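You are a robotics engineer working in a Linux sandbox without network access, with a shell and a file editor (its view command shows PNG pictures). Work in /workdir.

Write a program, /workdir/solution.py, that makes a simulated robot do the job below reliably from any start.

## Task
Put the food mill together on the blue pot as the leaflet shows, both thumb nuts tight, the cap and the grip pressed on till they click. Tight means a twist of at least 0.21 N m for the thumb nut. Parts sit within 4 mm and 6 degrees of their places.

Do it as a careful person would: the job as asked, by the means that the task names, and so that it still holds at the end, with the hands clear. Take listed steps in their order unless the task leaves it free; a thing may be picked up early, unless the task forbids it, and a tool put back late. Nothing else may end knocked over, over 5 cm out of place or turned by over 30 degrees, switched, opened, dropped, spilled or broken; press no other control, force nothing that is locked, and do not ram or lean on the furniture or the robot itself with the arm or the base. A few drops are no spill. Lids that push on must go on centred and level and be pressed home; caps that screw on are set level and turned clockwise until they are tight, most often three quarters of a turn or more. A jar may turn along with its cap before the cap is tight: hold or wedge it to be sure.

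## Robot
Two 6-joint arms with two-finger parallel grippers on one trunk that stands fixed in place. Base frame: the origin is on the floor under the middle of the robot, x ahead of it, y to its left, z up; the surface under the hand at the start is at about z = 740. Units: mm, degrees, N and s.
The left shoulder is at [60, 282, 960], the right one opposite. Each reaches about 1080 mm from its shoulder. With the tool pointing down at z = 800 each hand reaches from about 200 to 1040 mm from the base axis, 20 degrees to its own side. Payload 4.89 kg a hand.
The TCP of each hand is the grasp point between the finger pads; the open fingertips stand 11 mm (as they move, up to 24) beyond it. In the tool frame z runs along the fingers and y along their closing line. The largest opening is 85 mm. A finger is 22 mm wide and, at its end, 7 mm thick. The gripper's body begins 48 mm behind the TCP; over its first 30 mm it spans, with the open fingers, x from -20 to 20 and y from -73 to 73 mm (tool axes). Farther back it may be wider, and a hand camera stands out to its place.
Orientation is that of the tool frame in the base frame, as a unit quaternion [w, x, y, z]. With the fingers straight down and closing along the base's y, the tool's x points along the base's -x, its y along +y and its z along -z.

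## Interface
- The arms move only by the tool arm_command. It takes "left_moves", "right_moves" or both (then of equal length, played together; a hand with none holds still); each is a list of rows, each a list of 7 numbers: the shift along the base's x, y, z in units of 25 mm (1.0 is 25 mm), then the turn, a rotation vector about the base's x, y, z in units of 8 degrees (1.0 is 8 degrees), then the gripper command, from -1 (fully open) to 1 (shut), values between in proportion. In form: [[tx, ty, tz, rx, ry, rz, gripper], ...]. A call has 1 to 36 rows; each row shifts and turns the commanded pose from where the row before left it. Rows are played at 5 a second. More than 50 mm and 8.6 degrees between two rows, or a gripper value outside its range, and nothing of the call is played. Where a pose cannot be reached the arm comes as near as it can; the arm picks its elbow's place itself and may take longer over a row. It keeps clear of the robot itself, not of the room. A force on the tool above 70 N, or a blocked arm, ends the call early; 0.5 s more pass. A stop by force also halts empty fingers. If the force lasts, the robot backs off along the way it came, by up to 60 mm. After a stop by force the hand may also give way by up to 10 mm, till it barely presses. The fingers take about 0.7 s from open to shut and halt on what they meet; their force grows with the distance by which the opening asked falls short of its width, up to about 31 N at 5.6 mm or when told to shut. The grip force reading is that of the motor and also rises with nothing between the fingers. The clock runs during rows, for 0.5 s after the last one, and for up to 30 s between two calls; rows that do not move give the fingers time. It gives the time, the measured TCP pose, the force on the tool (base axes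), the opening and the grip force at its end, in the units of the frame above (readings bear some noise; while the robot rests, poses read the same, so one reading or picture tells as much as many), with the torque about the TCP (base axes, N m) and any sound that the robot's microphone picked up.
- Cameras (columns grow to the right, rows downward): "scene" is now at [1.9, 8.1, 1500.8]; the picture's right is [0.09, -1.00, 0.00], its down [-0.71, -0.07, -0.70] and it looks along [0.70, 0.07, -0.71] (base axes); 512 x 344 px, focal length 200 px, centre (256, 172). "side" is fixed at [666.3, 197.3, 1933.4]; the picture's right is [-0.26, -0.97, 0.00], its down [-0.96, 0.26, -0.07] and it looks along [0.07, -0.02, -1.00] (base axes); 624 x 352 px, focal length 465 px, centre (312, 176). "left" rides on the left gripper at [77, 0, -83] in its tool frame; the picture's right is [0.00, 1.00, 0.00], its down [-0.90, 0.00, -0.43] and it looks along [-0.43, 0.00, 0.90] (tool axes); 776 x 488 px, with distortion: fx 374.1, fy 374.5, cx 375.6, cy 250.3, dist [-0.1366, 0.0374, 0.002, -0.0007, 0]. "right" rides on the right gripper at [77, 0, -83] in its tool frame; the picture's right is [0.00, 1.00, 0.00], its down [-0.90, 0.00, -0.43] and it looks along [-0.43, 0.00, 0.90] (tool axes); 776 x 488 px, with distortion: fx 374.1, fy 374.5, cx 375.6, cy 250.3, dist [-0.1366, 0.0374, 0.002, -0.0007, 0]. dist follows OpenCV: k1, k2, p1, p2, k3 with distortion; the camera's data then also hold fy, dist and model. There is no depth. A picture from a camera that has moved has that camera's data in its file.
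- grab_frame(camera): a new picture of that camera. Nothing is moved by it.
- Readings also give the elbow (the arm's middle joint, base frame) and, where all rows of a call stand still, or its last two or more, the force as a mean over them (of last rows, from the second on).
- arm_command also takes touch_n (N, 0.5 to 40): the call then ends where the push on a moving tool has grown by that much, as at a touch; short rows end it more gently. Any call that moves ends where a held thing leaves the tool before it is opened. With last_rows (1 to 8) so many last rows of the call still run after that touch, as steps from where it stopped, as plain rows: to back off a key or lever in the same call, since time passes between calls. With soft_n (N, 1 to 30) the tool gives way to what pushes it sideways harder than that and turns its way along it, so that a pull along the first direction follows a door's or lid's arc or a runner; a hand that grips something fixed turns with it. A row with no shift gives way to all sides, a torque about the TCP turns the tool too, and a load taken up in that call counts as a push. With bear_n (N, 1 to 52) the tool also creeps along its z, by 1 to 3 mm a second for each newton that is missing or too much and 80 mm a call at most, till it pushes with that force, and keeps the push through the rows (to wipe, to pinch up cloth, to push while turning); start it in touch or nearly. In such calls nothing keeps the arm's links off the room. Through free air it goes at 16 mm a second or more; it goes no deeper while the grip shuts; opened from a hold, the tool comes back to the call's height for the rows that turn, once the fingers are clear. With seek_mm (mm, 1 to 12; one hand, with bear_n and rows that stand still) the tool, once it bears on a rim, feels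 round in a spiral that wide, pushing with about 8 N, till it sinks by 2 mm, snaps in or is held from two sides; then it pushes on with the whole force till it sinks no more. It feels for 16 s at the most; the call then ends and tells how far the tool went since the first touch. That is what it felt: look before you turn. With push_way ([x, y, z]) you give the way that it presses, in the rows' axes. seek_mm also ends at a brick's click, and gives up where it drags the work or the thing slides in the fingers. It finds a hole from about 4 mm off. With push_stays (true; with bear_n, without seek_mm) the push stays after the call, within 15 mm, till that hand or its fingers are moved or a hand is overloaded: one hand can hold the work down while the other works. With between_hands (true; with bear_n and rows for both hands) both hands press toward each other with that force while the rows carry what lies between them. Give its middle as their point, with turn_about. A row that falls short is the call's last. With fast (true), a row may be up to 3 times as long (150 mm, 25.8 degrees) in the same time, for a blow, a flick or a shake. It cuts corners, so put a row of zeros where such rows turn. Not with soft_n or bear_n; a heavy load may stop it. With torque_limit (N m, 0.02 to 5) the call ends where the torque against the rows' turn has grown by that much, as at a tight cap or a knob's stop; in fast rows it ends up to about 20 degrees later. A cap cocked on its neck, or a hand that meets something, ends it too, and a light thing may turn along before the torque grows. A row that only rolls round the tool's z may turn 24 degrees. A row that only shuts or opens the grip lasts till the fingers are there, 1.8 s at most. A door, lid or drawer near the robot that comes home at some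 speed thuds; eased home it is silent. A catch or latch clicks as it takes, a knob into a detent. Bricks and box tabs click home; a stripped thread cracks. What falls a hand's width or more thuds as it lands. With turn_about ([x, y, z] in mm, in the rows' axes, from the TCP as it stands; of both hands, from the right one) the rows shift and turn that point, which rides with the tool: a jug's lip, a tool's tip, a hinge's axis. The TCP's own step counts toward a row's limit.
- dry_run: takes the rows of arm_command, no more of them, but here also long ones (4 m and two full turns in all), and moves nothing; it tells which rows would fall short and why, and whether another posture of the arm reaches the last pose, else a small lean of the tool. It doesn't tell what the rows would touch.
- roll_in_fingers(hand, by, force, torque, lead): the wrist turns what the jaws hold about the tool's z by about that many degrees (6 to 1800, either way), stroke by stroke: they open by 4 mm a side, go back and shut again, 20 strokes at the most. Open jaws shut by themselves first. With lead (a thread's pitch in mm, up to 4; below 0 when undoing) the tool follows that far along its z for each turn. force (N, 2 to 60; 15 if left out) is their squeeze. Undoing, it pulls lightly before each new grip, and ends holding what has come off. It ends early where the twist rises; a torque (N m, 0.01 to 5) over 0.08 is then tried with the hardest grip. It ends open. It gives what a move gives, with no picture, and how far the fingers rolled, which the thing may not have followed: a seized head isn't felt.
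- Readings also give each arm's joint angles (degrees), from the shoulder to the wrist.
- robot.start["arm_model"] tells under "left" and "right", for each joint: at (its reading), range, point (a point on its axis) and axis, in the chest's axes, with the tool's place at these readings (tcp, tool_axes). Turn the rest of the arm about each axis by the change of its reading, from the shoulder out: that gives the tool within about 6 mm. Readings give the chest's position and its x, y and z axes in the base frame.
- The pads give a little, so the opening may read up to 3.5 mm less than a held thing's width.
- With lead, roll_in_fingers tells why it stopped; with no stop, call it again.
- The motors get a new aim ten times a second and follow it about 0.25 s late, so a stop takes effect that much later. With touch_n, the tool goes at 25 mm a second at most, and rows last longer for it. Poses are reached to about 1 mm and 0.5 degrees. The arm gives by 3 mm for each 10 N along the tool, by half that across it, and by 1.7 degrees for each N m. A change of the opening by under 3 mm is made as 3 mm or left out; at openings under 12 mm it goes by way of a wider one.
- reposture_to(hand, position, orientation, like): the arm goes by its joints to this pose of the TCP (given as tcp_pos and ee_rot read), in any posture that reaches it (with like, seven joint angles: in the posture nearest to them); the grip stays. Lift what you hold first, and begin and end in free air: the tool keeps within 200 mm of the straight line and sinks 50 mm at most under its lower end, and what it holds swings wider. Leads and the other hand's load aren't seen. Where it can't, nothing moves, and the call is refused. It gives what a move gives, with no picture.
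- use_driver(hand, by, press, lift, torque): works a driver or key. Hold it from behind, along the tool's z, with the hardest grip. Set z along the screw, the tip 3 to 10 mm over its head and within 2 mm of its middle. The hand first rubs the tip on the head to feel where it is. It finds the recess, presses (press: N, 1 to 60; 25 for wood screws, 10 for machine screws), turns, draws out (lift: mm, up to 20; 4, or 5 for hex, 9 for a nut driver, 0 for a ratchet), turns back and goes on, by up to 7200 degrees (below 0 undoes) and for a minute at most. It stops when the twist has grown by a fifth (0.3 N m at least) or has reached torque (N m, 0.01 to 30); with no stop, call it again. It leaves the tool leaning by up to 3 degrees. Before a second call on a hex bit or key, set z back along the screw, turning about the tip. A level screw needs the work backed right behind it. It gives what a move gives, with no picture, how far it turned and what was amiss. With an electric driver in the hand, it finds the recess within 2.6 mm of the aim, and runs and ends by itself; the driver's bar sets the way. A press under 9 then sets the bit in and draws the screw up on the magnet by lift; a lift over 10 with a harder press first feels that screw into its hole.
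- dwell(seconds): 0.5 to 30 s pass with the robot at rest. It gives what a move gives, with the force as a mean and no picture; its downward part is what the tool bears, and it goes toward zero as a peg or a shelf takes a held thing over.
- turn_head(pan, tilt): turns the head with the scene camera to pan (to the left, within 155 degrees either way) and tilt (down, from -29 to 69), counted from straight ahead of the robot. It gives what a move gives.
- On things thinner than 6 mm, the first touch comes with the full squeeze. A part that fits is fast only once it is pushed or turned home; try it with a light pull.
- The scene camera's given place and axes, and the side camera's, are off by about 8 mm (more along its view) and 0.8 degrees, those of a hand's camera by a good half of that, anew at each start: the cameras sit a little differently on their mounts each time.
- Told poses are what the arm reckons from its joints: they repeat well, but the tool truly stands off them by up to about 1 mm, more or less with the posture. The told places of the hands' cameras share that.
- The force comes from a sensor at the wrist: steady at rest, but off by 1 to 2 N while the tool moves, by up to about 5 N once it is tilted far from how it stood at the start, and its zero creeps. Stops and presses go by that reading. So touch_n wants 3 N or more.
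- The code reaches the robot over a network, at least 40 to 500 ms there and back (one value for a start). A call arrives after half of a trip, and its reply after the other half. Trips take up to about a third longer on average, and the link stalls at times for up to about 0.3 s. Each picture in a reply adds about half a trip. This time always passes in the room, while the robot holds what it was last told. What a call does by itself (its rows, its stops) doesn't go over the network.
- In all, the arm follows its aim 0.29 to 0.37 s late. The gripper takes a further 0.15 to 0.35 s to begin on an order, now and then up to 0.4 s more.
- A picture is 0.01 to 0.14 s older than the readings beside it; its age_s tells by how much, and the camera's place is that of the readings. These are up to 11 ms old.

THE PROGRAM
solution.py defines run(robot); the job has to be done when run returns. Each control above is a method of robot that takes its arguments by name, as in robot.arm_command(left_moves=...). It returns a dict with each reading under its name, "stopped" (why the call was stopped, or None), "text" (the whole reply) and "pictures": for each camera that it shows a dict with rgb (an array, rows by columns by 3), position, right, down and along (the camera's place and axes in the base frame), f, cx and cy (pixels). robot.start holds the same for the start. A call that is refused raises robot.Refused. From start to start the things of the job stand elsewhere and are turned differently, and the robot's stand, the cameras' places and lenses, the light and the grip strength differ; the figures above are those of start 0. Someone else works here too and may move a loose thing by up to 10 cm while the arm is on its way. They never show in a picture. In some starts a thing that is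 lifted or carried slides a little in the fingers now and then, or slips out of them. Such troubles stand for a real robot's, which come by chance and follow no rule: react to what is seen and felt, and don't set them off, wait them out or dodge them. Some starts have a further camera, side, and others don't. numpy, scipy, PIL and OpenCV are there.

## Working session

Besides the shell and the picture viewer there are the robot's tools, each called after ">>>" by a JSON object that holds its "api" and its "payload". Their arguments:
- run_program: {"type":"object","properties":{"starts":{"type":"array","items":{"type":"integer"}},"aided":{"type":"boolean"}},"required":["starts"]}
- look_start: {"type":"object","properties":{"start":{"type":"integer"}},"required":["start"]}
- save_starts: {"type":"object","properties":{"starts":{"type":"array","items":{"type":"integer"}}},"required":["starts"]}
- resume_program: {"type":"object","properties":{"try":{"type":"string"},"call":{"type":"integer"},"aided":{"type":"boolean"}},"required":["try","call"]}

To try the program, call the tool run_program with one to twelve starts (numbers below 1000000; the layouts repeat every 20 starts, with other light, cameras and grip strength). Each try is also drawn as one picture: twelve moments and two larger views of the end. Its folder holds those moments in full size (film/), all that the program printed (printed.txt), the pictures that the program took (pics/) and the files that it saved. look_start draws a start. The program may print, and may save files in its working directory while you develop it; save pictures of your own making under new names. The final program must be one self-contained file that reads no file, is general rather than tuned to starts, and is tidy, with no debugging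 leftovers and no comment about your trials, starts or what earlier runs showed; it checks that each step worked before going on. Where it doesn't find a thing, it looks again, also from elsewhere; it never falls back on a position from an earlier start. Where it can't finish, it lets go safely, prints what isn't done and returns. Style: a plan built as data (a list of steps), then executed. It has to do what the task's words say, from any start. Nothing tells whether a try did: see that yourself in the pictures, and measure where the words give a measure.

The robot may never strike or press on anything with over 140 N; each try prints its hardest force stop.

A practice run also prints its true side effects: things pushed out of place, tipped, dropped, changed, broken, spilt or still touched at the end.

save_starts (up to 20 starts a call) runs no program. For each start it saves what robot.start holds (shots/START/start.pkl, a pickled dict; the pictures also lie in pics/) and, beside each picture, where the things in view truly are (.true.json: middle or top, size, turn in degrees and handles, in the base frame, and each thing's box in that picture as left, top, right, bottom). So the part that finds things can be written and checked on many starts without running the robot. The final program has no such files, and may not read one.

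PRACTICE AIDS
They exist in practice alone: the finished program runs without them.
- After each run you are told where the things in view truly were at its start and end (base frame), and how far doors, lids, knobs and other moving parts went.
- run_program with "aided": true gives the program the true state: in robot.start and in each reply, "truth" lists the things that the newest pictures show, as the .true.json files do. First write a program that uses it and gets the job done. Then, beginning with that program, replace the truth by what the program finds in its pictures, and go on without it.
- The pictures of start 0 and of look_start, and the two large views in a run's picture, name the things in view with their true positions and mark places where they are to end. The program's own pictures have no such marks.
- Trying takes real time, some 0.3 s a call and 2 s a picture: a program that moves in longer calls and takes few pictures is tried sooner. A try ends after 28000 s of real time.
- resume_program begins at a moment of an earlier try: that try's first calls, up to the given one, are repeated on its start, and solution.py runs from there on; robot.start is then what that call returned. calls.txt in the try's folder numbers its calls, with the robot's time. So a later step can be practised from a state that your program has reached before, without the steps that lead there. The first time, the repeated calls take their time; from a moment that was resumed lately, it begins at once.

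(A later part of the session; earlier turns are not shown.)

>>> {"api": "run_program", "payload": {"starts": [1009,1010,1011,1012,1013,1014,1015,1016,1017,1018], "aided": true}}

```text
start 1009: the program ran to its end; ended at 1098 s after 326 calls; force stops 0; side effects: none; picture: runs/016_start1009/film.png
truly, at the start (base frame, mm): blue enamel pot middle [796.0, 279.0, 783.0], turned -86.0 degrees; food mill bowl middle [852.0, 630.0, 790.0], turned 42.0 degrees; sieve disc middle [821.0, 59.0, 752.0], turned -92.0 degrees; spiral sweeper middle [828.0, -211.0, 798.0], turned -75.0 degrees; coil spring middle [680.0, 108.0, 754.0], turned -162.0 degrees; white collar middle [641.0, 249.0, 746.0], turned 56.0 degrees; cross bar middle [591.0, -61.0, 748.0], turned 94.0 degrees; red crank middle [789.0, -54.0, 758.0], turned 152.0 degrees; thumb nut middle [647.0, 321.0, 748.0], turned -154.0 degrees; thumb nut middle [660.0, 159.0, 748.0], turned -166.0 degrees; wooden grip middle [928.0, -43.0, 755.0], turned 34.0 degrees; red cap middle [585.0, 314.0, 749.0], turned -19.0 degrees
truly, at the end (base frame, mm): blue enamel pot middle [796.0, 278.0, 783.0], turned -85.0 degrees; food mill bowl middle [753.0, 273.0, 840.0], turned -83.0 degrees; sieve disc middle [798.0, 278.0, 804.0], turned -84.0 degrees; spiral sweeper middle [798.0, 278.0, 854.0], turned -81.0 degrees; coil spring middle [798.0, 278.0, 843.0], turned -121.0 degrees; white collar middle [798.0, 277.0, 863.0], turned -174.0 degrees; cross bar middle [799.0, 278.0, 877.0], turned 97.0 degrees; red crank middle [804.0, 243.0, 901.0], turned -81.0 degrees; thumb nut middle [785.0, 388.0, 888.0], turned -166.0 degrees; thumb nut middle [813.0, 170.0, 888.0], turned 178.0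 degrees; wooden grip middle [928.0, -43.0, 755.0], turned 34.0 degrees; red cap middle [560.0, 338.0, 749.0], turned -19.0 degrees
FAILED ('place', 'grip') the grip is not where it was

start 1010: the program ran to its end; ended at 1153 s after 319 calls; force stops 0; side effects: none; picture: runs/016_start1010/film.png
truly, at the start (base frame, mm): blue enamel pot middle [833.0, 249.0, 783.0], turned -88.0 degrees; food mill bowl middle [747.0, 614.0, 790.0], turned 115.0 degrees; sieve disc middle [768.0, 19.0, 751.0], turned -94.0 degrees; spiral sweeper middle [857.0, -229.0, 798.0], turned -114.0 degrees; coil spring middle [675.0, 269.0, 754.0], turned 149.0 degrees; white collar middle [582.0, 298.0, 746.0], turned -141.0 degrees; cross bar middle [664.0, -12.0, 748.0], turned -88.0 degrees; red crank middle [617.0, 9.0, 758.0], turned -94.0 degrees; thumb nut middle [588.0, 376.0, 748.0], turned 162.0 degrees; thumb nut middle [526.0, -42.0, 748.0], turned 83.0 degrees; wooden grip middle [601.0, -184.0, 754.0], turned -176.0 degrees; red cap middle [579.0, 177.0, 749.0], turned 3.0 degrees
truly, at the end (base frame, mm): blue enamel pot middle [832.0, 247.0, 783.0], turned -89.0 degrees; food mill bowl middle [789.0, 247.0, 840.0], turned -90.0 degrees; sieve disc middle [835.0, 246.0, 804.0], turned -64.0 degrees; spiral sweeper middle [834.0, 246.0, 854.0], turned -88.0 degrees; coil spring middle [835.0, 246.0, 843.0], turned 9.0 degrees; white collar middle [835.0, 247.0, 863.0], turned -139.0 degrees; cross bar middle [835.0, 247.0, 877.0], turned -90.0 degrees; red crank middle [836.0, 211.0, 902.0], turned -88.0 degrees; thumb nut middle [834.0, 357.0, 888.0], turned 137.0 degrees; thumb nut middle [835.0, 137.0, 888.0], turned 87.0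 degrees; wooden grip middle [837.0, 176.0, 916.0], turned -171.0 degrees; red cap middle [835.0, 246.0, 911.0], turned 7.0 degrees
FAILED ('look_over',) the bar does not sit right

start 1011: the program ran to its end; ended at 1225 s after 335 calls; force stops 0; side effects: none; picture: runs/016_start1011/film.png
truly, at the start (base frame, mm): blue enamel pot middle [854.0, 322.0, 783.0], turned -89.0 degrees; food mill bowl middle [859.0, 696.0, 790.0], turned -164.0 degrees; sieve disc middle [911.0, 63.0, 752.0], turned -102.0 degrees; spiral sweeper middle [900.0, -140.0, 798.0], turned 59.0 degrees; coil spring middle [710.0, 293.0, 754.0], turned -145.0 degrees; white collar middle [682.0, 363.0, 746.0], turned 119.0 degrees; cross bar middle [759.0, 36.0, 748.0], turned -79.0 degrees; red crank middle [734.0, -183.0, 758.0], turned -103.0 degrees; thumb nut middle [677.0, 69.0, 748.0], turned 124.0 degrees; thumb nut middle [609.0, 233.0, 748.0], turned -180.0 degrees; wooden grip middle [666.0, 157.0, 755.0], turned -168.0 degrees; red cap middle [612.0, 419.0, 749.0], turned -104.0 degrees
truly, at the end (base frame, mm): blue enamel pot middle [854.0, 322.0, 783.0], turned -88.0 degrees; food mill bowl middle [809.0, 322.0, 840.0], turned -90.0 degrees; sieve disc middle [853.0, 323.0, 804.0], turned 170.0 degrees; spiral sweeper middle [853.0, 323.0, 854.0], turned -88.0 degrees; coil spring middle [853.0, 322.0, 843.0], turned 159.0 degrees; white collar middle [853.0, 323.0, 863.0], turned 90.0 degrees; cross bar middle [854.0, 323.0, 877.0], turned 91.0 degrees; red crank middle [854.0, 288.0, 902.0], turned -89.0 degrees; thumb nut middle [853.0, 433.0, 888.0], turned 132.0 degrees; thumb nut middle [855.0, 213.0, 888.0], turned 176.0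 degrees; wooden grip middle [854.0, 252.0, 917.0], turned -97.0 degrees; red cap middle [853.0, 323.0, 911.0], turned -104.0 degrees
FAILED ('look_over',) the bar does not sit right

start 1012: the program ran to its end; ended at 386 s after 119 calls; force stops 0; side effects: none; picture: runs/016_start1012/film.png
truly, at the start (base frame, mm): blue enamel pot middle [875.0, 236.0, 783.0], turned -100.0 degrees; food mill bowl middle [841.0, 593.0, 790.0], turned -52.0 degrees; sieve disc middle [909.0, -5.0, 751.0], turned 170.0 degrees; spiral sweeper middle [861.0, -221.0, 798.0], turned 11.0 degrees; coil spring middle [646.0, 175.0, 754.0], turned 127.0 degrees; white collar middle [688.0, 348.0, 746.0], turned -38.0 degrees; cross bar middle [751.0, -89.0, 748.0], turned -87.0 degrees; red crank middle [663.0, -44.0, 758.0], turned 154.0 degrees; thumb nut middle [698.0, 277.0, 748.0], turned 156.0 degrees; thumb nut middle [723.0, 181.0, 748.0], turned 21.0 degrees; wooden grip middle [618.0, 64.0, 754.0], turned 167.0 degrees; red cap middle [725.0, 73.0, 749.0], turned 21.0 degrees
truly, at the end (base frame, mm): blue enamel pot middle [875.0, 236.0, 783.0], turned -100.0 degrees; food mill bowl middle [841.0, 593.0, 790.0], turned -52.0 degrees; sieve disc middle [860.0, 20.0, 752.0], turned -130.0 degrees; spiral sweeper middle [861.0, -221.0, 798.0], turned 11.0 degrees; coil spring middle [646.0, 175.0, 754.0], turned 127.0 degrees; white collar middle [688.0, 348.0, 746.0], turned -38.0 degrees; cross bar middle [751.0, -89.0, 748.0], turned -87.0 degrees; red crank middle [663.0, -44.0, 758.0], turned 154.0 degrees; thumb nut middle [652.0, 270.0, 754.0], turned 48.0 degrees; thumb nut middle [723.0, 181.0, 748.0], turned 21.0 degrees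; wooden grip middle [618.0, 64.0, 754.0], turned 167.0 degrees; red cap middle [725.0, 73.0, 749.0], turned 21.0 degrees
FAILED ('make_room',) the second nut is not where it was

start 1013: the program ran to its end; ended at 1290 s after 313 calls; force stops 0; side effects: none; picture: runs/016_start1013/film.png
truly, at the start (base frame, mm): blue enamel pot middle [796.0, 301.0, 783.0], turned -96.0 degrees; food mill bowl middle [836.0, 639.0, 790.0], turned 167.0 degrees; sieve disc middle [863.0, 51.0, 752.0], turned -104.0 degrees; spiral sweeper middle [886.0, -120.0, 798.0], turned -12.0 degrees; coil spring middle [576.0, 381.0, 754.0], turned 133.0 degrees; white collar middle [659.0, 205.0, 746.0], turned 22.0 degrees; cross bar middle [694.0, 0.0, 748.0], turned -78.0 degrees; red crank middle [580.0, 44.0, 758.0], turned 0.0 degrees; thumb nut middle [641.0, 498.0, 748.0], turned 21.0 degrees; thumb nut middle [619.0, -92.0, 748.0], turned 8.0 degrees; wooden grip middle [590.0, 215.0, 754.0], turned -74.0 degrees; red cap middle [665.0, 411.0, 749.0], turned 10.0 degrees
truly, at the end (base frame, mm): blue enamel pot middle [796.0, 301.0, 783.0], turned -96.0 degrees; food mill bowl middle [752.0, 306.0, 840.0], turned -97.0 degrees; sieve disc middle [798.0, 301.0, 804.0], turned -80.0 degrees; spiral sweeper middle [798.0, 301.0, 854.0], turned -98.0 degrees; coil spring middle [799.0, 300.0, 843.0], turned 125.0 degrees; white collar middle [799.0, 300.0, 863.0], turned 45.0 degrees; cross bar middle [798.0, 300.0, 877.0], turned 84.0 degrees; red crank middle [794.0, 265.0, 901.0], turned -98.0 degrees; thumb nut middle [810.0, 410.0, 888.0], turned -10.0 degrees; thumb nut middle [785.0, 192.0, 888.0], turned 6.0 degrees; wooden grip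 middle [590.0, 215.0, 754.0], turned -74.0 degrees; red cap middle [665.0, 411.0, 749.0], turned 10.0 degrees
FAILED ('place', 'grip') the grip is not where it was

start 1014: the program ran to its end; ended at 1159 s after 321 calls; force stops 0; side effects: none; picture: runs/016_start1014/film.png
truly, at the start (base frame, mm): blue enamel pot middle [794.0, 219.0, 783.0], turned -90.0 degrees; food mill bowl middle [786.0, 552.0, 790.0], turned 116.0 degrees; sieve disc middle [825.0, -3.0, 752.0], turned -78.0 degrees; spiral sweeper middle [812.0, -178.0, 798.0], turned 34.0 degrees; coil spring middle [573.0, 403.0, 754.0], turned -127.0 degrees; white collar middle [661.0, 317.0, 746.0], turned 79.0 degrees; cross bar middle [660.0, -124.0, 748.0], turned -77.0 degrees; red crank middle [574.0, -226.0, 758.0], turned 76.0 degrees; thumb nut middle [660.0, 119.0, 748.0], turned 130.0 degrees; thumb nut middle [598.0, 110.0, 748.0], turned -142.0 degrees; wooden grip middle [574.0, -113.0, 754.0], turned -159.0 degrees; red cap middle [966.0, 217.0, 749.0], turned -110.0 degrees
truly, at the end (base frame, mm): blue enamel pot middle [792.0, 219.0, 783.0], turned -91.0 degrees; food mill bowl middle [748.0, 218.0, 840.0], turned -89.0 degrees; sieve disc middle [793.0, 219.0, 804.0], turned -47.0 degrees; spiral sweeper middle [793.0, 219.0, 854.0], turned -88.0 degrees; coil spring middle [793.0, 219.0, 843.0], turned -156.0 degrees; white collar middle [793.0, 219.0, 863.0], turned 55.0 degrees; cross bar middle [793.0, 220.0, 877.0], turned -89.0 degrees; red crank middle [795.0, 183.0, 902.0], turned -88.0 degrees; thumb nut middle [795.0, 109.0, 888.0], turned 110.0 degrees; thumb nut middle [792.0, 329.0, 888.0], turned -131.0 degrees; wooden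 grip middle [796.0, 148.0, 916.0], turned -140.0 degrees; red cap middle [794.0, 219.0, 911.0], turned -79.0 degrees
FAILED ('look_over',) the bar does not sit right

start 1015: the program ran to its end; ended at 1216 s after 342 calls; force stops 0; side effects: none; picture: runs/016_start1015/film.png
truly, at the start (base frame, mm): blue enamel pot middle [807.0, 100.0, 783.0], turned -87.0 degrees; food mill bowl middle [802.0, 443.0, 790.0], turned -177.0 degrees; sieve disc middle [800.0, -162.0, 752.0], turned -100.0 degrees; spiral sweeper middle [851.0, -365.0, 798.0], turned -10.0 degrees; coil spring middle [697.0, -95.0, 754.0], turned -124.0 degrees; white collar middle [599.0, -207.0, 746.0], turned 87.0 degrees; cross bar middle [696.0, -376.0, 748.0], turned 105.0 degrees; red crank middle [610.0, -81.0, 758.0], turned -90.0 degrees; thumb nut middle [618.0, 49.0, 748.0], turned -163.0 degrees; thumb nut middle [672.0, -22.0, 748.0], turned 105.0 degrees; wooden grip middle [664.0, -163.0, 754.0], turned -158.0 degrees; red cap middle [533.0, 118.0, 749.0], turned -144.0 degrees
truly, at the end (base frame, mm): blue enamel pot middle [808.0, 100.0, 783.0], turned -87.0 degrees; food mill bowl middle [764.0, 98.0, 840.0], turned -88.0 degrees; sieve disc middle [809.0, 98.0, 804.0], turned -96.0 degrees; spiral sweeper middle [810.0, 98.0, 854.0], turned -87.0 degrees; coil spring middle [809.0, 98.0, 843.0], turned -124.0 degrees; white collar middle [810.0, 98.0, 863.0], turned 120.0 degrees; cross bar middle [809.0, 99.0, 877.0], turned 92.0 degrees; red crank middle [812.0, 63.0, 902.0], turned -87.0 degrees; thumb nut middle [806.0, 209.0, 888.0], turned -157.0 degrees; thumb nut middle [813.0, -11.0, 888.0], turned 86.0 degrees; wooden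 grip middle [814.0, 27.0, 916.0], turned -168.0 degrees; red cap middle [810.0, 98.0, 911.0], turned -141.0 degrees
FAILED ('look_over',) the bar does not sit right

start 1016: the program ran to its end; ended at 1188 s after 340 calls; force stops 0; side effects: none; picture: runs/016_start1016/film.png
truly, at the start (base frame, mm): blue enamel pot middle [807.0, 176.0, 783.0], turned -83.0 degrees; food mill bowl middle [752.0, 553.0, 790.0], turned 160.0 degrees; sieve disc middle [870.0, -88.0, 752.0], turned -120.0 degrees; spiral sweeper middle [886.0, -262.0, 798.0], turned -87.0 degrees; coil spring middle [640.0, 216.0, 754.0], turned -60.0 degrees; white collar middle [561.0, 242.0, 746.0], turned -125.0 degrees; cross bar middle [715.0, -139.0, 748.0], turned -99.0 degrees; red crank middle [605.0, -266.0, 758.0], turned 116.0 degrees; thumb nut middle [618.0, 287.0, 748.0], turned 146.0 degrees; thumb nut middle [588.0, -22.0, 748.0], turned -179.0 degrees; wooden grip middle [686.0, -338.0, 754.0], turned -114.0 degrees; red cap middle [640.0, -34.0, 749.0], turned 123.0 degrees
truly, at the end (base frame, mm): blue enamel pot middle [807.0, 176.0, 783.0], turned -81.0 degrees; food mill bowl middle [764.0, 171.0, 840.0], turned -83.0 degrees; sieve disc middle [809.0, 178.0, 804.0], turned -83.0 degrees; spiral sweeper middle [809.0, 178.0, 854.0], turned -79.0 degrees; coil spring middle [808.0, 178.0, 843.0], turned -27.0 degrees; white collar middle [808.0, 178.0, 863.0], turned -116.0 degrees; cross bar middle [809.0, 177.0, 877.0], turned -83.0 degrees; red crank middle [816.0, 143.0, 902.0], turned -79.0 degrees; thumb nut middle [795.0, 286.0, 888.0], turned 132.0 degrees; thumb nut middle [822.0, 68.0, 888.0], turned 161.0 degrees;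 wooden grip middle [822.0, 108.0, 917.0], turned -113.0 degrees; red cap middle [809.0, 178.0, 911.0], turned 136.0 degrees
FAILED ('look_over',) the bar does not sit right

start 1017: the program ran to its end; ended at 613 s after 223 calls; force stops 0; side effects: none; picture: runs/016_start1017/film.png
truly, at the start (base frame, mm): blue enamel pot middle [900.0, 149.0, 783.0], turned 86.0 degrees; food mill bowl middle [929.0, 485.0, 790.0], turned -91.0 degrees; sieve disc middle [910.0, -77.0, 752.0], turned -92.0 degrees; spiral sweeper middle [932.0, -228.0, 798.0], turned 0.0 degrees; coil spring middle [733.0, 399.0, 754.0], turned 123.0 degrees; white collar middle [759.0, -35.0, 746.0], turned 102.0 degrees; cross bar middle [774.0, -211.0, 748.0], turned 99.0 degrees; red crank middle [658.0, -42.0, 758.0], turned 102.0 degrees; thumb nut middle [725.0, 158.0, 748.0], turned 12.0 degrees; thumb nut middle [671.0, 139.0, 748.0], turned 13.0 degrees; wooden grip middle [744.0, 57.0, 755.0], turned 50.0 degrees; red cap middle [721.0, 210.0, 749.0], turned -86.0 degrees
truly, at the end (base frame, mm): blue enamel pot middle [884.0, 172.0, 783.0], turned 70.0 degrees; food mill bowl middle [841.0, 188.0, 840.0], turned -110.0 degrees; sieve disc middle [883.0, 172.0, 804.0], turned -51.0 degrees; spiral sweeper middle [883.0, 172.0, 854.0], turned -110.0 degrees; coil spring middle [884.0, 172.0, 843.0], turned 104.0 degrees; white collar middle [883.0, 172.0, 863.0], turned 108.0 degrees; cross bar middle [883.0, 172.0, 877.0], turned -110.0 degrees; red crank middle [658.0, -42.0, 758.0], turned 102.0 degrees; thumb nut middle [922.0, 276.0, 894.0], turned -73.0 degrees; thumb nut middle [671.0, 139.0, 748.0], turned 13.0 degrees; wooden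 grip middle [733.0, 49.0, 763.0], turned -150.0 degrees; red cap middle [671.0, 284.0, 749.0], turned -86.0 degrees
FAILED ('tighten', 'first nut') no hold on the first nut

start 1018: the program ran to its end; ended at 1409 s after 396 calls; force stops 0; side effects: none; picture: runs/016_start1018/film.png
truly, at the start (base frame, mm): blue enamel pot middle [904.0, 142.0, 783.0], turned -84.0 degrees; food mill bowl middle [1015.0, 456.0, 790.0], turned 0.0 degrees; sieve disc middle [936.0, -100.0, 752.0], turned -111.0 degrees; spiral sweeper middle [934.0, -309.0, 798.0], turned 110.0 degrees; coil spring middle [735.0, 163.0, 754.0], turned 145.0 degrees; white collar middle [688.0, -107.0, 746.0], turned 166.0 degrees; cross bar middle [807.0, -206.0, 748.0], turned -89.0 degrees; red crank middle [728.0, -184.0, 758.0], turned 145.0 degrees; thumb nut middle [693.0, -13.0, 748.0], turned -157.0 degrees; thumb nut middle [775.0, 325.0, 748.0], turned 15.0 degrees; wooden grip middle [675.0, -282.0, 754.0], turned 148.0 degrees; red cap middle [758.0, -66.0, 749.0], turned 6.0 degrees
truly, at the end (base frame, mm): blue enamel pot middle [864.0, 151.0, 783.0], turned -105.0 degrees; food mill bowl middle [822.0, 163.0, 840.0], turned -106.0 degrees; sieve disc middle [865.0, 151.0, 804.0], turned -126.0 degrees; spiral sweeper middle [865.0, 150.0, 854.0], turned -110.0 degrees; coil spring middle [866.0, 150.0, 843.0], turned 3.0 degrees; white collar middle [865.0, 150.0, 863.0], turned -154.0 degrees; cross bar middle [866.0, 149.0, 877.0], turned 73.0 degrees; red crank middle [853.0, 117.0, 902.0], turned -110.0 degrees; thumb nut middle [896.0, 256.0, 888.0], turned -159.0 degrees; thumb nut middle [835.0, 45.0, 888.0], turned -16.0 degrees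; wooden grip middle [841.0, 84.0, 916.0], turned 167.0 degrees; red cap middle [866.0, 150.0, 911.0], turned 18.0 degrees
```

```bash
cd /workdir; ls; ls dev src; wc -l src/*.py; cat dev/ev.sh; cat dev/sec.sh
```

```text
dev
pics
runs
shots
solution.py
src
start0
dev:
base0.py
build.sh
cal.pkl
cal.py
det.py
dims.pkl
dims.py
dv.py
ed.py
ev.sh
ld.py
lg.sh
mk.py
mont.py
plot.py
r8.py
rl.py
sec.sh
shapes_param.py
simplan.py
tables.pkl
x_collect.py
x_log.py
x_run.py
x_t1.py
x_t2.py

src:
10_geometry.py
20_shapes.py
30_fit.py
40_find.py
50_hand.py
60_plan.py
70_work.py
80_run.py
  282 src/10_geometry.py
   97 src/20_shapes.py
  258 src/30_fit.py
  162 src/40_find.py
  152 src/50_hand.py
  253 src/60_plan.py
  480 src/70_work.py
   53 src/80_run.py
 1737 total
#!/bin/bash
# events of a batch: dev/ev.sh 016
for f in runs/$1_*/log.txt; do echo -n "$(basename $(dirname $f)): "; grep -E "^== (take|set_down|drag|lower|tighten|press|true_up|look_over|look_for [a-z ]+ $|SETBACK)|^####|MOVED|Traceback|seek_mm|limit|REFUSED" $f | sed -E 's/first nut/n1/g; s/second nut/n2/g; s/== take ([a-z12]{2,3})[a-z]* tilt 0/\1/; s/== take ([a-z12]{2,3})[a-z]* tilt ([0-9]+)/\1\2/; s/== set_down.*/v/; s/== lower.*/L/; s/== drag.*/drag/; s/== tighten.*/T/; s/== press.*/P/; s/== true_up.*/U/; s/== look_over.*/O/; s/== look_for.*/?/; s/== SETBACK in [a-z_]+ : (the )?(.*)/[\2]/; s/ +MOVED ([a-z]+).*/(M \1)/; s/.*seek_mm.*/seek/; s/.*limit.*/FORCE/; s/slipped out of the fingers/SLIP/; s/is not where it was/GONE/' | tr '\n' ' ' | cut -c1-${2:-600}; echo; done
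#!/bin/bash
# dev/sec.sh run pattern before count [cols] [nth]
f=$(ls -d runs/$1*)/log.txt; n=$(grep -n "$2" $f | sed -n "${6:-1}p" | cut -d: -f1); tail -n +$((n-$3)) $f | head -$4 | sed -E 's/ T [-0-9. ]+ w/ w/; s/  +/ /g; s/\[ /[/g' | cut -c1-${5:-150}
```

```bash
cd /workdir; dev/ev.sh 016 2>&1 | cut -c1-200 | head -150
```

```text
016_start1009: col v n1 v cap v bow L dis L swe v swe L spr L col L bar L n1 L T n2 L T U drag cra L gri45 [grip GONE] ? gri45 [grip GONE] ? gri45 [grip GONE] ? gri45 [grip GONE] ? gri45 [grip GONE] ?

016_start1010: spr v bow L dis L swe v swe L spr L col L bar L seek n1 L seek T n2 L T U drag cra L gri45 v gri L P cap L P O [bar does not sit right] O [bar does not sit right] O [bar does not sit ri

016_start1011: spr v col v bow L dis15 v dis L swe35 v swe L spr L col L bar L n1 L T n2 L T U drag cra L gri69 v gri L P cap L P O [bar does not sit right] O [bar does not sit right] O [bar does not 

016_start1012: dis15 v n2 v [n2 SLIP] ? n245 [n2 GONE] ? n245 [n2 GONE] ? n245 [n2 GONE] ? n245 [n2 GONE] ? n245 [n2 GONE] ? n245 [n2 GONE] ? n245 [n2 GONE] ? n245 [n2 GONE] ? n245 [n2 GONE] #### FAIL

016_start1013: bow L dis L swe v swe L spr L col L bar L n1 L T n2 L T U drag cra L gri45 [grip GONE] ? gri45 [grip GONE] ? gri45 [grip GONE] ? gri45 [grip GONE] ? gri45 [grip GONE] ? gri45 [grip GONE

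016_start1014: bow L dis L swe v swe L spr L col L bar L n1 L seek T n2 L T U drag cra L gri45 v gri L P cap35 v cap L P O [bar does not sit right] O [bar does not sit right] O [bar does not sit right

016_start1015: n1 v bow L dis v dis L swe v swe L spr L col L bar v bar L seek n1 L T n2 L T U drag cra L gri45 v gri L P cap L P O [bar does not sit right] O [bar does not sit right] O [bar does not 

016_start1016: bow L dis v dis L swe v swe L spr L col L bar L n1 L T n2 L T U drag drag cra v cra L gri49 v gri L P cap L P O [bar does not sit right] O [bar does not sit right] O [bar does not sit r

016_start1017: dis25 v gri49 [grip GONE] ? gri45 v cap v drag ? bow L dis L swe v swe L spr L col L bar v bar L n1 [fingers missed the n1] n1 [n1 GONE] ? n1 L T [no hold on the n1] T [no hold on the n

016_start1018: dis35 v spr v drag ? bow L dis L swe35 v swe L spr L col L bar45 v bar [fingers met something at the bar] bar L seek seek seek [bar does not go on] v ? bar v bar L n1 L T n2 L T U drag 
```

```bash
cd /workdir; cat src/70_work.py
```

```text
# ----------------------------------------------------------------------------------------------
# The work at the table
# ----------------------------------------------------------------------------------------------

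class Seat(NamedTuple):
    """Where a part belongs, and three heights above that place."""
    onto: str
    place: np.ndarray   # in the frame of the part that it goes onto
    rest: float         # where its weight alone leaves it
    entry: float        # where it first meets the mill
    clear: float        # from where the camera sees past it
    droop: float = 0.0  # by how many degrees its far end hangs until the cap holds it


SEATS = {
    "bowl": Seat("pot", shift(z=48.5), 0, 36, 55),
    "disc": Seat("bowl", shift(z=3.5), 0, 8, 90),
    "sweeper": Seat("disc", shift(z=2.8), 0, 20, 90),
    "spring": Seat("sweeper", shift(z=34.2), 0, 83, 97),
    "collar": Seat("sweeper", shift(z=62.2), 0, 55, 72),
    "bar": Seat("bowl", shift(z=80), 0, 44, 58),
    "first nut": Seat("bowl", shift(-110, 0, 90), 6.3, 11, 33),
    "second nut": Seat("bowl", shift(110, 0, 90), 6.3, 11, 33),
    "crank": Seat("sweeper", shift(z=89.2), 0.4, 27, 44, droop=4.6),
    "grip": Seat("crank", shift(70, 0, 9.5), 1, 27, 46),
    "cap": Seat("sweeper", shift(z=105.2), 1.4, 12, 32),
}
SURVEY = (      # x, y, z and yaw of the left hand; the right hand takes the mirror image
    (570, 420, 1100, 0), (770, 480, 1100, 25), (770, 230, 1090, -25), (590, 170, 1100, 0))
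SECOND_SURVEY = ((680, 560, 1040, 40), (800, 380, 1040, 70), (720, 150, 1040, -70), (540, 260, 1040, -30))
AREA = (440, -560), (1150, 900)
TWIST, PITCH = 0.32, 1.0    # to what torque the nuts are tightened, in N m, and their thread
PUSHES = (8, 15, 22, 30, 38, 45, 52)    # the forces with which a click is tried for, in N


class Bench:
    """The two hands, what they know of the things, and what they can do with them."""

    def __init__(self, robot):
        self.robot = robot
        self.left, self.right = self.hands = [Hand(robot, "left"), Hand(robot, "right")]
        self.named = {name: Thing(name) for name in ("leaflet", "pot", *SEATS)}
        self.things = list(self.named.values())
        self.pot, self.bowl = self.named["pot"], self.named["bowl"]
        self.mill = [self.pot]      # what has been put together so far
        self.ready = False          # whether it stands within reach, with room around it
        self.table = None           # the sides of an area that is surely on the table

    @property
    def base(self):
        """The part by which the mill is known in pictures: the pot, until the bowl covers it."""
        return self.mill[:2][-1]

    def of_kind(self, *kinds):
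        return [thing for thing in self.things if thing.kind in kinds]

    def loose(self):
        return [thing for thing in self.things[1:] if thing not in self.mill]

    def coming(self):
        """The part that goes on next."""
        return next((self.named[name] for name in SEATS if self.named[name] not in self.mill), None)

    def seat(self, part):
        return self.named[SEATS[part.name].onto].pose @ SEATS[part.name].place

    def settled(self, part):
        """Where a part lies when it has just been put on."""
        return self.seat(part) @ shift(z=SEATS[part.name].rest) @ turn(y=SEATS[part.name].droop)

    def move_part(self, part, pose):
        """Notes a new pose of a part of the mill; what sits on it goes along."""
        for rider in self.mill[1:]:
            if SEATS[rider.name].onto == part.name:
                self.move_part(rider, pose @ inv(part.pose) @ rider.pose)
        part.pose = pose

    # Looking

    def tour(self, stations):
        """Pictures of the whole table from high above it."""
        views = []
        for hand in self.hands:
            for x, y, z, yaw in stations:
                self.travel(hand, tool_at(x, y * hand.side, z, yaw * hand.side), OPEN)
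                views.append(hand.look())
        return views

    def circle(self, hand, pose, yaws, back=0.0):
        """Pictures of a place from several sides."""
        views = []
        for yaw in yaws:
            self.travel(hand, hand.drawn_in(tool_at(*pose[:2, 3], 1000, yaw) @ shift(back)), OPEN)
            views.append(hand.look())
        return views

    def survey(self):
        """Finds all things, and how the cameras sit."""
        views, leaflet = [], self.named["leaflet"]
        for stations in (SURVEY, SECOND_SURVEY):
            views += self.tour(stations)
            for hand in self.hands:
                seat_camera(hand, [view for view in views if view.hand is hand])
            for thing in self.things:
                thing.pose, thing.lost = None, True
            Chart(views, *AREA, 4.0).find(self.of_kind("pot", "bowl", "bar"), self.things)
            calibrate(self.hands, views, leaflet.others(self.things), (10, 6, 4, 2.5, 1.5))
            coarse = Chart(views, AREA[0], np.add(AREA[1], 250), 8.0)
            coarse.find_leaflet(leaflet)
            self.table = coarse.table_sides(25.0)
            for cell, size in ((3.0, 60), (2.0, 0)):
                wanted = [thing for thing in self.things[1:] if thing.lost and thing.span > size]
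                Chart(views, *AREA, cell).find(wanted, self.things, every_rest=stations is SECOND_SURVEY)
            calibrate(self.hands, views, leaflet.others(self.things), (2.5, 1.5))
            if not (missing := [thing.name for thing in self.things if thing.lost]):
                return
        raise Setback("not found: " + ", ".join(missing))

    def look_for(self, thing):
        """Finds a lost thing: around its last place first, then all over the table."""
        hand, last = self.left if thing.pose[1, 3] > 0 else self.right, thing.pose
        company = [other for other in self.things if thing is not self.base or other not in self.mill]
        views = self.circle(hand, last, (-60, 0, 60))
        if thing is self.coming() and apart(last, self.pot.pose) < 200:
            self.admit(thing, views)
        if thing.lost:
            Chart(views, last[:2, 3] - 220, last[:2, 3] + 220, 2.0).find([thing], company, every_rest=True)
        for stations in (SURVEY, SECOND_SURVEY):
            if thing.lost:
                views += self.tour(stations)
                Chart(views, *AREA, 2.0).find([thing], company, every_rest=True)
        if thing.lost:
            raise Setback(f"the {thing.name} is nowhere to be seen")

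    def find_mill(self):
        base, before = self.base, self.base.pose
        base.rests = [shift(z=before[2, 3])]
        self.look_for(base)
        change, base.pose = base.pose @ inv(before), before
        self.move_part(self.pot, change @ self.pot.pose)

    def confirm(self, thing, view):
        """Refines the place of a thing from a close view."""
        merit, pose = thing.sighting(thing.pose, [view], self.things)
        if merit < SURE:
            thing.lost = True
            raise Setback(f"the {thing.name} is not where it was")
        self.move_part(thing, pose)

    def look_at_load(self, hand, view):
        """Measures how the load sits in the fingers: as it was taken, unless it clearly has slid."""
        load, pose = hand.load, view.tool @ hand.hold
        if load.kind in RIMS:
            about, slacks = shift(*view.tool[:3, 3]), [(1, 1, 1, 1.5, 1.5, 3), (3, 3, 3, 4, 4, 6)]
        else:
            about, slacks = view.tool, [(0.5, 0.3, 0.7, 0.3, 0.5, 0.3), (1.5, 0.3, 3, 0.5, 3, 1), (4, 0.3, 5, 0.5, 8, 1)]
        fits = [fit(load.solids, pose, [view], slack, about=about) for slack in slacks]
        pose, support = fits[np.argmax([support - 0.08 * k for k, (_, support) in enumerate(fits)])]
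        if support < 0.45:
            raise Setback(f"the {load.name} has shifted in the fingers")
        hand.hold = inv(view.tool) @ pose

    def follow(self, part, views, slack, screens=()):
        """Refits a part of the mill."""
        screens = [*part.screens(self.things, part.pose), *screens]
        pose, support = fit(part.solids, part.pose, views, slack, screens)
        if support < SURE:
            self.base.lost, self.ready = True, False
            raise Setback(f"the {part.name} is not where it was")
        self.move_part(part, pose)

    def inspect(self):
        """Two views of the mill, in which the pot and the bowl are found anew."""
        views = self.circle(self.left, self.pot.pose, (-55, 55), back=70)
        if self.bowl in self.mill:
            self.follow(self.bowl, views, (3, 3, 0.5, 0, 0, 3))
        screens = self.pot.screens(self.things, self.pot.pose)
        self.pot.pose = fit(self.pot.solids, self.pot.pose, views, (2, 2, 0, 0, 0, 2), screens)[0]
        return views

    def sits(self, part, views, due):
        """Does a part lie at the pose that is due? Wherever it is seen near it, that is noted."""
        slack = (1.5, 1.5, 3, 1.5, 1.5, 3 * (part.kind in SYMMETRY))
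        merit, pose = part.sighting(due, views, self.things, slack)
        miss, part.lost = offset(due, pose), merit < SURE
        right = not part.lost and (np.abs(miss) < (4.5, 4.5, 3.2, 4, 4, 6)).all()
        self.move_part(part, nudged(due, miss * (1, 1, 0, 0, 0, 1)) if right else pose)
        return right

    def admit(self, part, views):
        """Counts a part to the mill if it sits in its place, fast or not yet, and only then."""
        self.mill = [other for other in self.mill if other is not part]
        if self.sits(part, views, self.settled(part)) or self.sits(part, views, self.seat(part)):
            self.mill.append(part)

    # Moving

    def space(self, *without):
        return Space([(thing, thing.pose) for thing in self.things
                      if thing not in without and thing.pose is not None])

    def travel(self, hand, goal, opening=None, clearance=CLEARANCE):
        """Takes a hand through free air, once the other one is out of its way."""
        for other in self.hands:
            if other is not hand and apart(other.aim, other.home) > 20:
                self.go(other, other.home)
        hand.opening = hand.opening if opening is None else opening
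        self.go(hand, goal, clearance)

    def go(self, hand, goal, clearance=CLEARANCE):
        path = self.space(hand.load).way(hand, goal, clearance)
        if path is None:
            raise Setback("no clear way")
        hand.play(path)

    def best_grasp(self, thing, change=np.eye(4)):
        """The left hand's best hold on a part of the mill, both before and after a change of pose."""
        space = self.space(thing, self.bowl, *[self.named["bar"], self.named["crank"]] * (thing.kind != "pot"))
        rated = [(min(merit, space.comfort(hand, change @ thing.pose @ grasp.tool, grasp)), grasp)
                 for merit, hand, grasp in space.takes(thing.pose, grasps_of(thing), [self.left])]
        merit, grasp = max(rated, key=lambda pair: pair[0], default=(-1, None))
        if merit < 0:
            raise Setback(f"no hold on the {thing.name}")
        return grasp

    def reach_for(self, thing, hand, grasp):
        """Brings the open fingers around a thing."""
        self.travel(hand, thing.pose @ grasp.tool @ HOVER, grasp.opening)
        self.confirm(thing, hand.look())
        tool = thing.pose @ grasp.tool
        hand.move(tool @ shift(z=-55))
        hand.aim = hand.pose
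        if hand.move(tool, pace=5, touch_n=6):
            raise Setback(f"the fingers met something at the {thing.name}")

    def close_on(self, thing, hand, grasp):
        self.reach_for(thing, hand, grasp)
        hand.set_fingers(0.0)
        if abs(hand.width - grasp.width + 1) > 4 or hand.width < 1.0:
            raise Setback(f"the fingers missed the {thing.name}")

    def take(self, thing, hand, grasp):
        self.close_on(thing, hand, grasp)
        hand.load, hand.hold = thing, inv(grasp.tool)
        if thing.berth is None or thing.foot(thing.pose) < TABLE + 3:
            thing.berth = thing.pose
        thing.pose = thing.berth

    def back_off(self, hand):
        hand.move(hand.drawn_in(hand.aim @ HOVER), pace=15)

    def let_go(self, hand):
        hand.load = None
        hand.set_fingers(min(round(hand.width) + 18.0, OPEN))
        self.back_off(hand)

    def set_down(self, hand, goal, clearance=CLEARANCE):
        """Lowers the load onto the table at a pose, and lets go of it."""
        tool = goal @ inv(hand.hold)
        self.travel(hand, hand.drawn_in(raised(tool, clearance)), clearance=clearance)
        hand.feel_to(raised(tool, -5), near=12)
        hand.load.pose = goal
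        self.let_go(hand)

    def ferry(self, thing, carry):
        self.take(thing, carry.hand, carry.grasp)
        self.set_down(carry.hand, carry.goal)

    def drag(self, thing, change, ease=0.0):
        """Slides the mill by one of its parts. A pull upward by `ease` mm takes weight off it."""
        hand, grasp = self.left, self.best_grasp(thing, change)
        self.close_on(thing, hand, grasp)
        start, end = hand.aim, change @ hand.aim
        path = between(raised(start, ease), raised(end, ease), 4.0, inv(grasp.tool))
        hand.play([raised(start, ease), *path, path[-1], end])
        self.let_go(hand)

    def recover(self):
        """Empties the hands and takes them up. A load goes back to where it came from."""
        for hand in self.hands:
            if hand.load is not None:
                hand.load.lost = True
                self.set_down(hand, hand.load.pose, clearance=55.0)
            elif hand.opening == 0 and hand.width > 1:
                self.let_go(hand)
            elif hand.pose[2, 3] < 990:
                self.back_off(hand)

    # Getting ready

    def planned(self, change):
        """Where the parts of the mill will be after a change of the pot's pose."""
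        poses = {part.name: change @ part.pose for part in self.mill}
        for name, seat in SEATS.items():
            poses.setdefault(name, poses[seat.onto] @ seat.place)
        return poses

    def router(self, part, change=np.eye(4)):
        poses = self.planned(change)
        standing = [(other, other.pose) for other in part.others(self.things)]
        coming = [(other, poses[other.name]) for other in (self.pot, self.bowl) if other is not part]
        seats = [poses[part.name] @ turn(z=yaw) for yaw in range(0, 360, SYMMETRY.get(part.kind, 30))]
        return Router(part, self.hands, Space(standing), Space(standing + coming), self.table, seats,
                      SEATS[part.name].clear)

    def within_reach(self):
        """The least change of the pot's pose after which the left hand reaches every seat."""
        fixed = self.space(*self.mill, *[part for part in self.loose() if part.kind not in ("bowl", "sweeper")])
        holds = {name: shift(z=seat.clear) @ grasps_of(self.named[name])[0].tool
                 for name, seat in SEATS.items() if name != "bowl"}
        steps = itertools.product(range(-150, 151, 10), range(-150, 151, 10), range(-20, 21, 10))
        for x, y, yaw in sorted(steps, key=lambda step: math.hypot(step[0], step[1], 1.2 * step[2])):
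            change = nudged(self.pot.pose, np.array([x, y, 0, 0, 0, yaw])) @ inv(self.pot.pose)
            poses = self.planned(change)
            spare = STRETCH - self.left.stretch([poses[name] @ tool for name, tool in holds.items()]).max()
            if spare > (10 if x or y or yaw else 4):
                mill = np.vstack([apply(poses[thing.name], thing.cloud) for thing in (self.pot, self.bowl)])
                if fixed.tree.query(mill)[0].min() > 10:
                    return change
        raise Setback("no place for the pot within reach")

    def put_aside(self, part, change=np.eye(4)):
        if part.lost:
            self.look_for(part)
        route = self.router(part, change).shortest(least_stops=1)
        if route is None:
            raise Setback(f"no way to take the {part.name} aside")
        self.ferry(part, route[0])

    def make_room(self):
        """Takes parts aside that the mill would cover or shut in, and draws the pot within reach."""
        for _ in range(3):
            if self.base.lost:
                self.find_mill()
            if self.base is self.pot and self.pot.pose[0, 1] < 0:       # its y points away from the robot
                self.pot.pose = self.pot.pose @ turn(z=180)
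            change = self.within_reach()
            site = self.planned(change)
            mill = Space([(self.pot, pose) for pose in between(site["pot"], self.pot.pose, 15.0)]
                         + [(self.pot, site["pot"]), (self.bowl, site["bowl"])])
            for part, _ in itertools.product(self.loose(), range(2)):
                if part.lost:
                    self.look_for(part)
                room = mill.room(apply(part.pose, part.cloud)) if part not in (self.bowl, *self.mill) else 100
                if room < 15 or room < 60 and not self.router(part, change).straight(part.pose):
                    self.put_aside(part, change)
            if np.allclose(change, np.eye(4)):
                self.ready = True
                return
            self.drag(self.base, change)
            self.move_part(self.pot, site["pot"])
            self.base.lost = True
        raise Setback("the pot does not come within reach")

    # Putting together

    def bring(self, part):
        """Fetches a part, over stops on the table if need be, to above its seat."""
        for _ in range(6):
            route = self.router(part).shortest()
            if route is None:
                around = Space([(part, part.pose)])
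                near = {other: around.room(apply(other.pose, other.cloud))
                        for other in self.loose() if other is not part}
                if not near or min(near.values()) > 50:
                    break
                self.put_aside(min(near, key=near.get))
            elif len(route) > 1:
                self.ferry(part, route[0])
            else:
                hand, grasp, seat = route[0]
                self.take(part, hand, grasp)
                self.travel(hand, seat @ shift(z=SEATS[part.name].clear) @ grasp.tool)
                same = inv(seat) @ self.seat(part)      # a turn that leaves the part as it is
                hand.hold = hand.hold @ same
                part.pose = part.berth = part.berth @ same
                return
        raise Setback(f"no way to bring the {part.name} to its place")

    def line_up(self, part):
        """Looks at the load and at the mill. Returns the pose of the tool with the load seated."""
        hand, guide = self.left, self.named[SEATS[part.name].onto]
        view = hand.look()
        self.look_at_load(hand, view)
        held = [(part.solids, view.tool @ hand.hold)]
        self.follow(self.base, [view], (3, 3, 0.5, 0, 0, 1.5), held)
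        if guide is not self.base:
            self.follow(guide, [view], (0.7, 0.7, 0, 0.3, 0.3, 2 * (guide.kind in SYMMETRY)), held)
        return self.seat(part) @ inv(hand.hold)

    def lower(self, part):
        """Lowers the load till it rests; where it lands on a rim, it feels for the hole."""
        hand, seat, tool = self.left, SEATS[part.name], self.line_up(part)
        axis, well_on = self.seat(part)[:3, 2], seat.rest + min((seat.entry - seat.rest) / 2, 7)
        hand.move(shift(*axis * (seat.entry + 6)) @ tool, pace=5, touch_n=8)
        hand.aim, goal = hand.pose, shift(*axis * (seat.rest - 3)) @ tool
        for _ in range(3):
            hand.move(goal, pace=2, touch_n=5)
            if offset(tool, hand.aim)[:3] @ axis < well_on:
                return
            hand.play([hand.aim] * 2, bear_n=8, seek_mm=4)
            goal = shift(*axis * min(offset(hand.aim, goal)[:3] @ axis, -1)) @ hand.aim
        raise Setback(f"the {part.name} does not go on")

    def place(self, name):
        """Puts a part on, unless it is in its place already, and sees that it sits there."""
        part = self.named[name]
        if not self.ready:
            self.make_room()
        if part.lost:
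            self.mill = [other for other in self.mill if other is not part]
            self.look_for(part)
        if part not in self.mill:
            self.bring(part)
            self.left.heard = ""
            self.lower(part)
            part.pose, part.lost = self.settled(part), True
            self.let_go(self.left)
            self.admit(part, self.inspect())
        if part not in self.mill:
            raise Setback(f"the {name} does not sit right")

    def tighten(self, name):
        nut, hand = self.named[name], self.left
        self.place(name)
        self.reach_for(nut, hand, self.best_grasp(nut))
        for _ in range(5):
            hand.read(self.robot.roll_in_fingers(hand=hand.name, by=1800, torque=TWIST, lead=PITCH))
            hand.aim, hand.opening = hand.pose, hand.width
            if hand.stopped:
                break
        tight = "twist" in hand.stopped
        self.back_off(hand)
        views = self.inspect()
        if not (tight and self.sits(nut, views, self.seat(nut))):
            self.admit(nut, views)
            raise Setback(f"the {name} does not get tight")

    def press(self, name):
        """Pushes on a part with the shut fingers, harder and harder, until it clicks."""
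        part, hand = self.named[name], self.left
        self.place(name)
        top = apply(part.pose, [0, 0, part.cloud[:, 2].max()])
        tool = raised(tool_at(*top), tip_reach(0.0))
        self.travel(hand, raised(tool, 20), 0.0)
        hand.aim = hand.pose
        hand.feel_to(raised(tool, -6), near=12)
        for force in PUSHES:
            hand.play([hand.aim] * 6, bear_n=force)
            if clicked := "snap" in hand.heard or "click" in hand.heard:
                break
        self.back_off(hand)
        if not clicked:
            self.admit(part, self.inspect())
            raise Setback(f"the {name} does not click")

    def true_up(self):
        """Centres the bowl on the pot, its lugs over the handles, by the bar that is fast on it."""
        for limit in (1.2, 1.5, 2, 3):
            self.inspect()
            x, y, *_, yaw = offset(self.bowl.pose, self.seat(self.bowl))
            if max(math.hypot(x, y), abs(yaw)) < limit:
                return
            goal = nudged(self.bowl.pose, np.array([x, y, 0, 0, 0, yaw]))
            self.drag(self.named["bar"], goal @ inv(self.bowl.pose), ease=2.0)
            self.move_part(self.bowl, goal)
        raise Setback("the bowl does not stay centred on the pot")

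    def look_over(self):
        """A last look at the parts on top."""
        views = self.inspect()
        for part in self.of_kind("bar", "nut", "crank", "grip", "cap"):
            if not self.sits(part, views, self.seat(part)):
                raise Setback(f"the {part.name} does not sit right")

    def stand_clear(self):
        for hand in self.hands:
            self.go(hand, hand.home)
```

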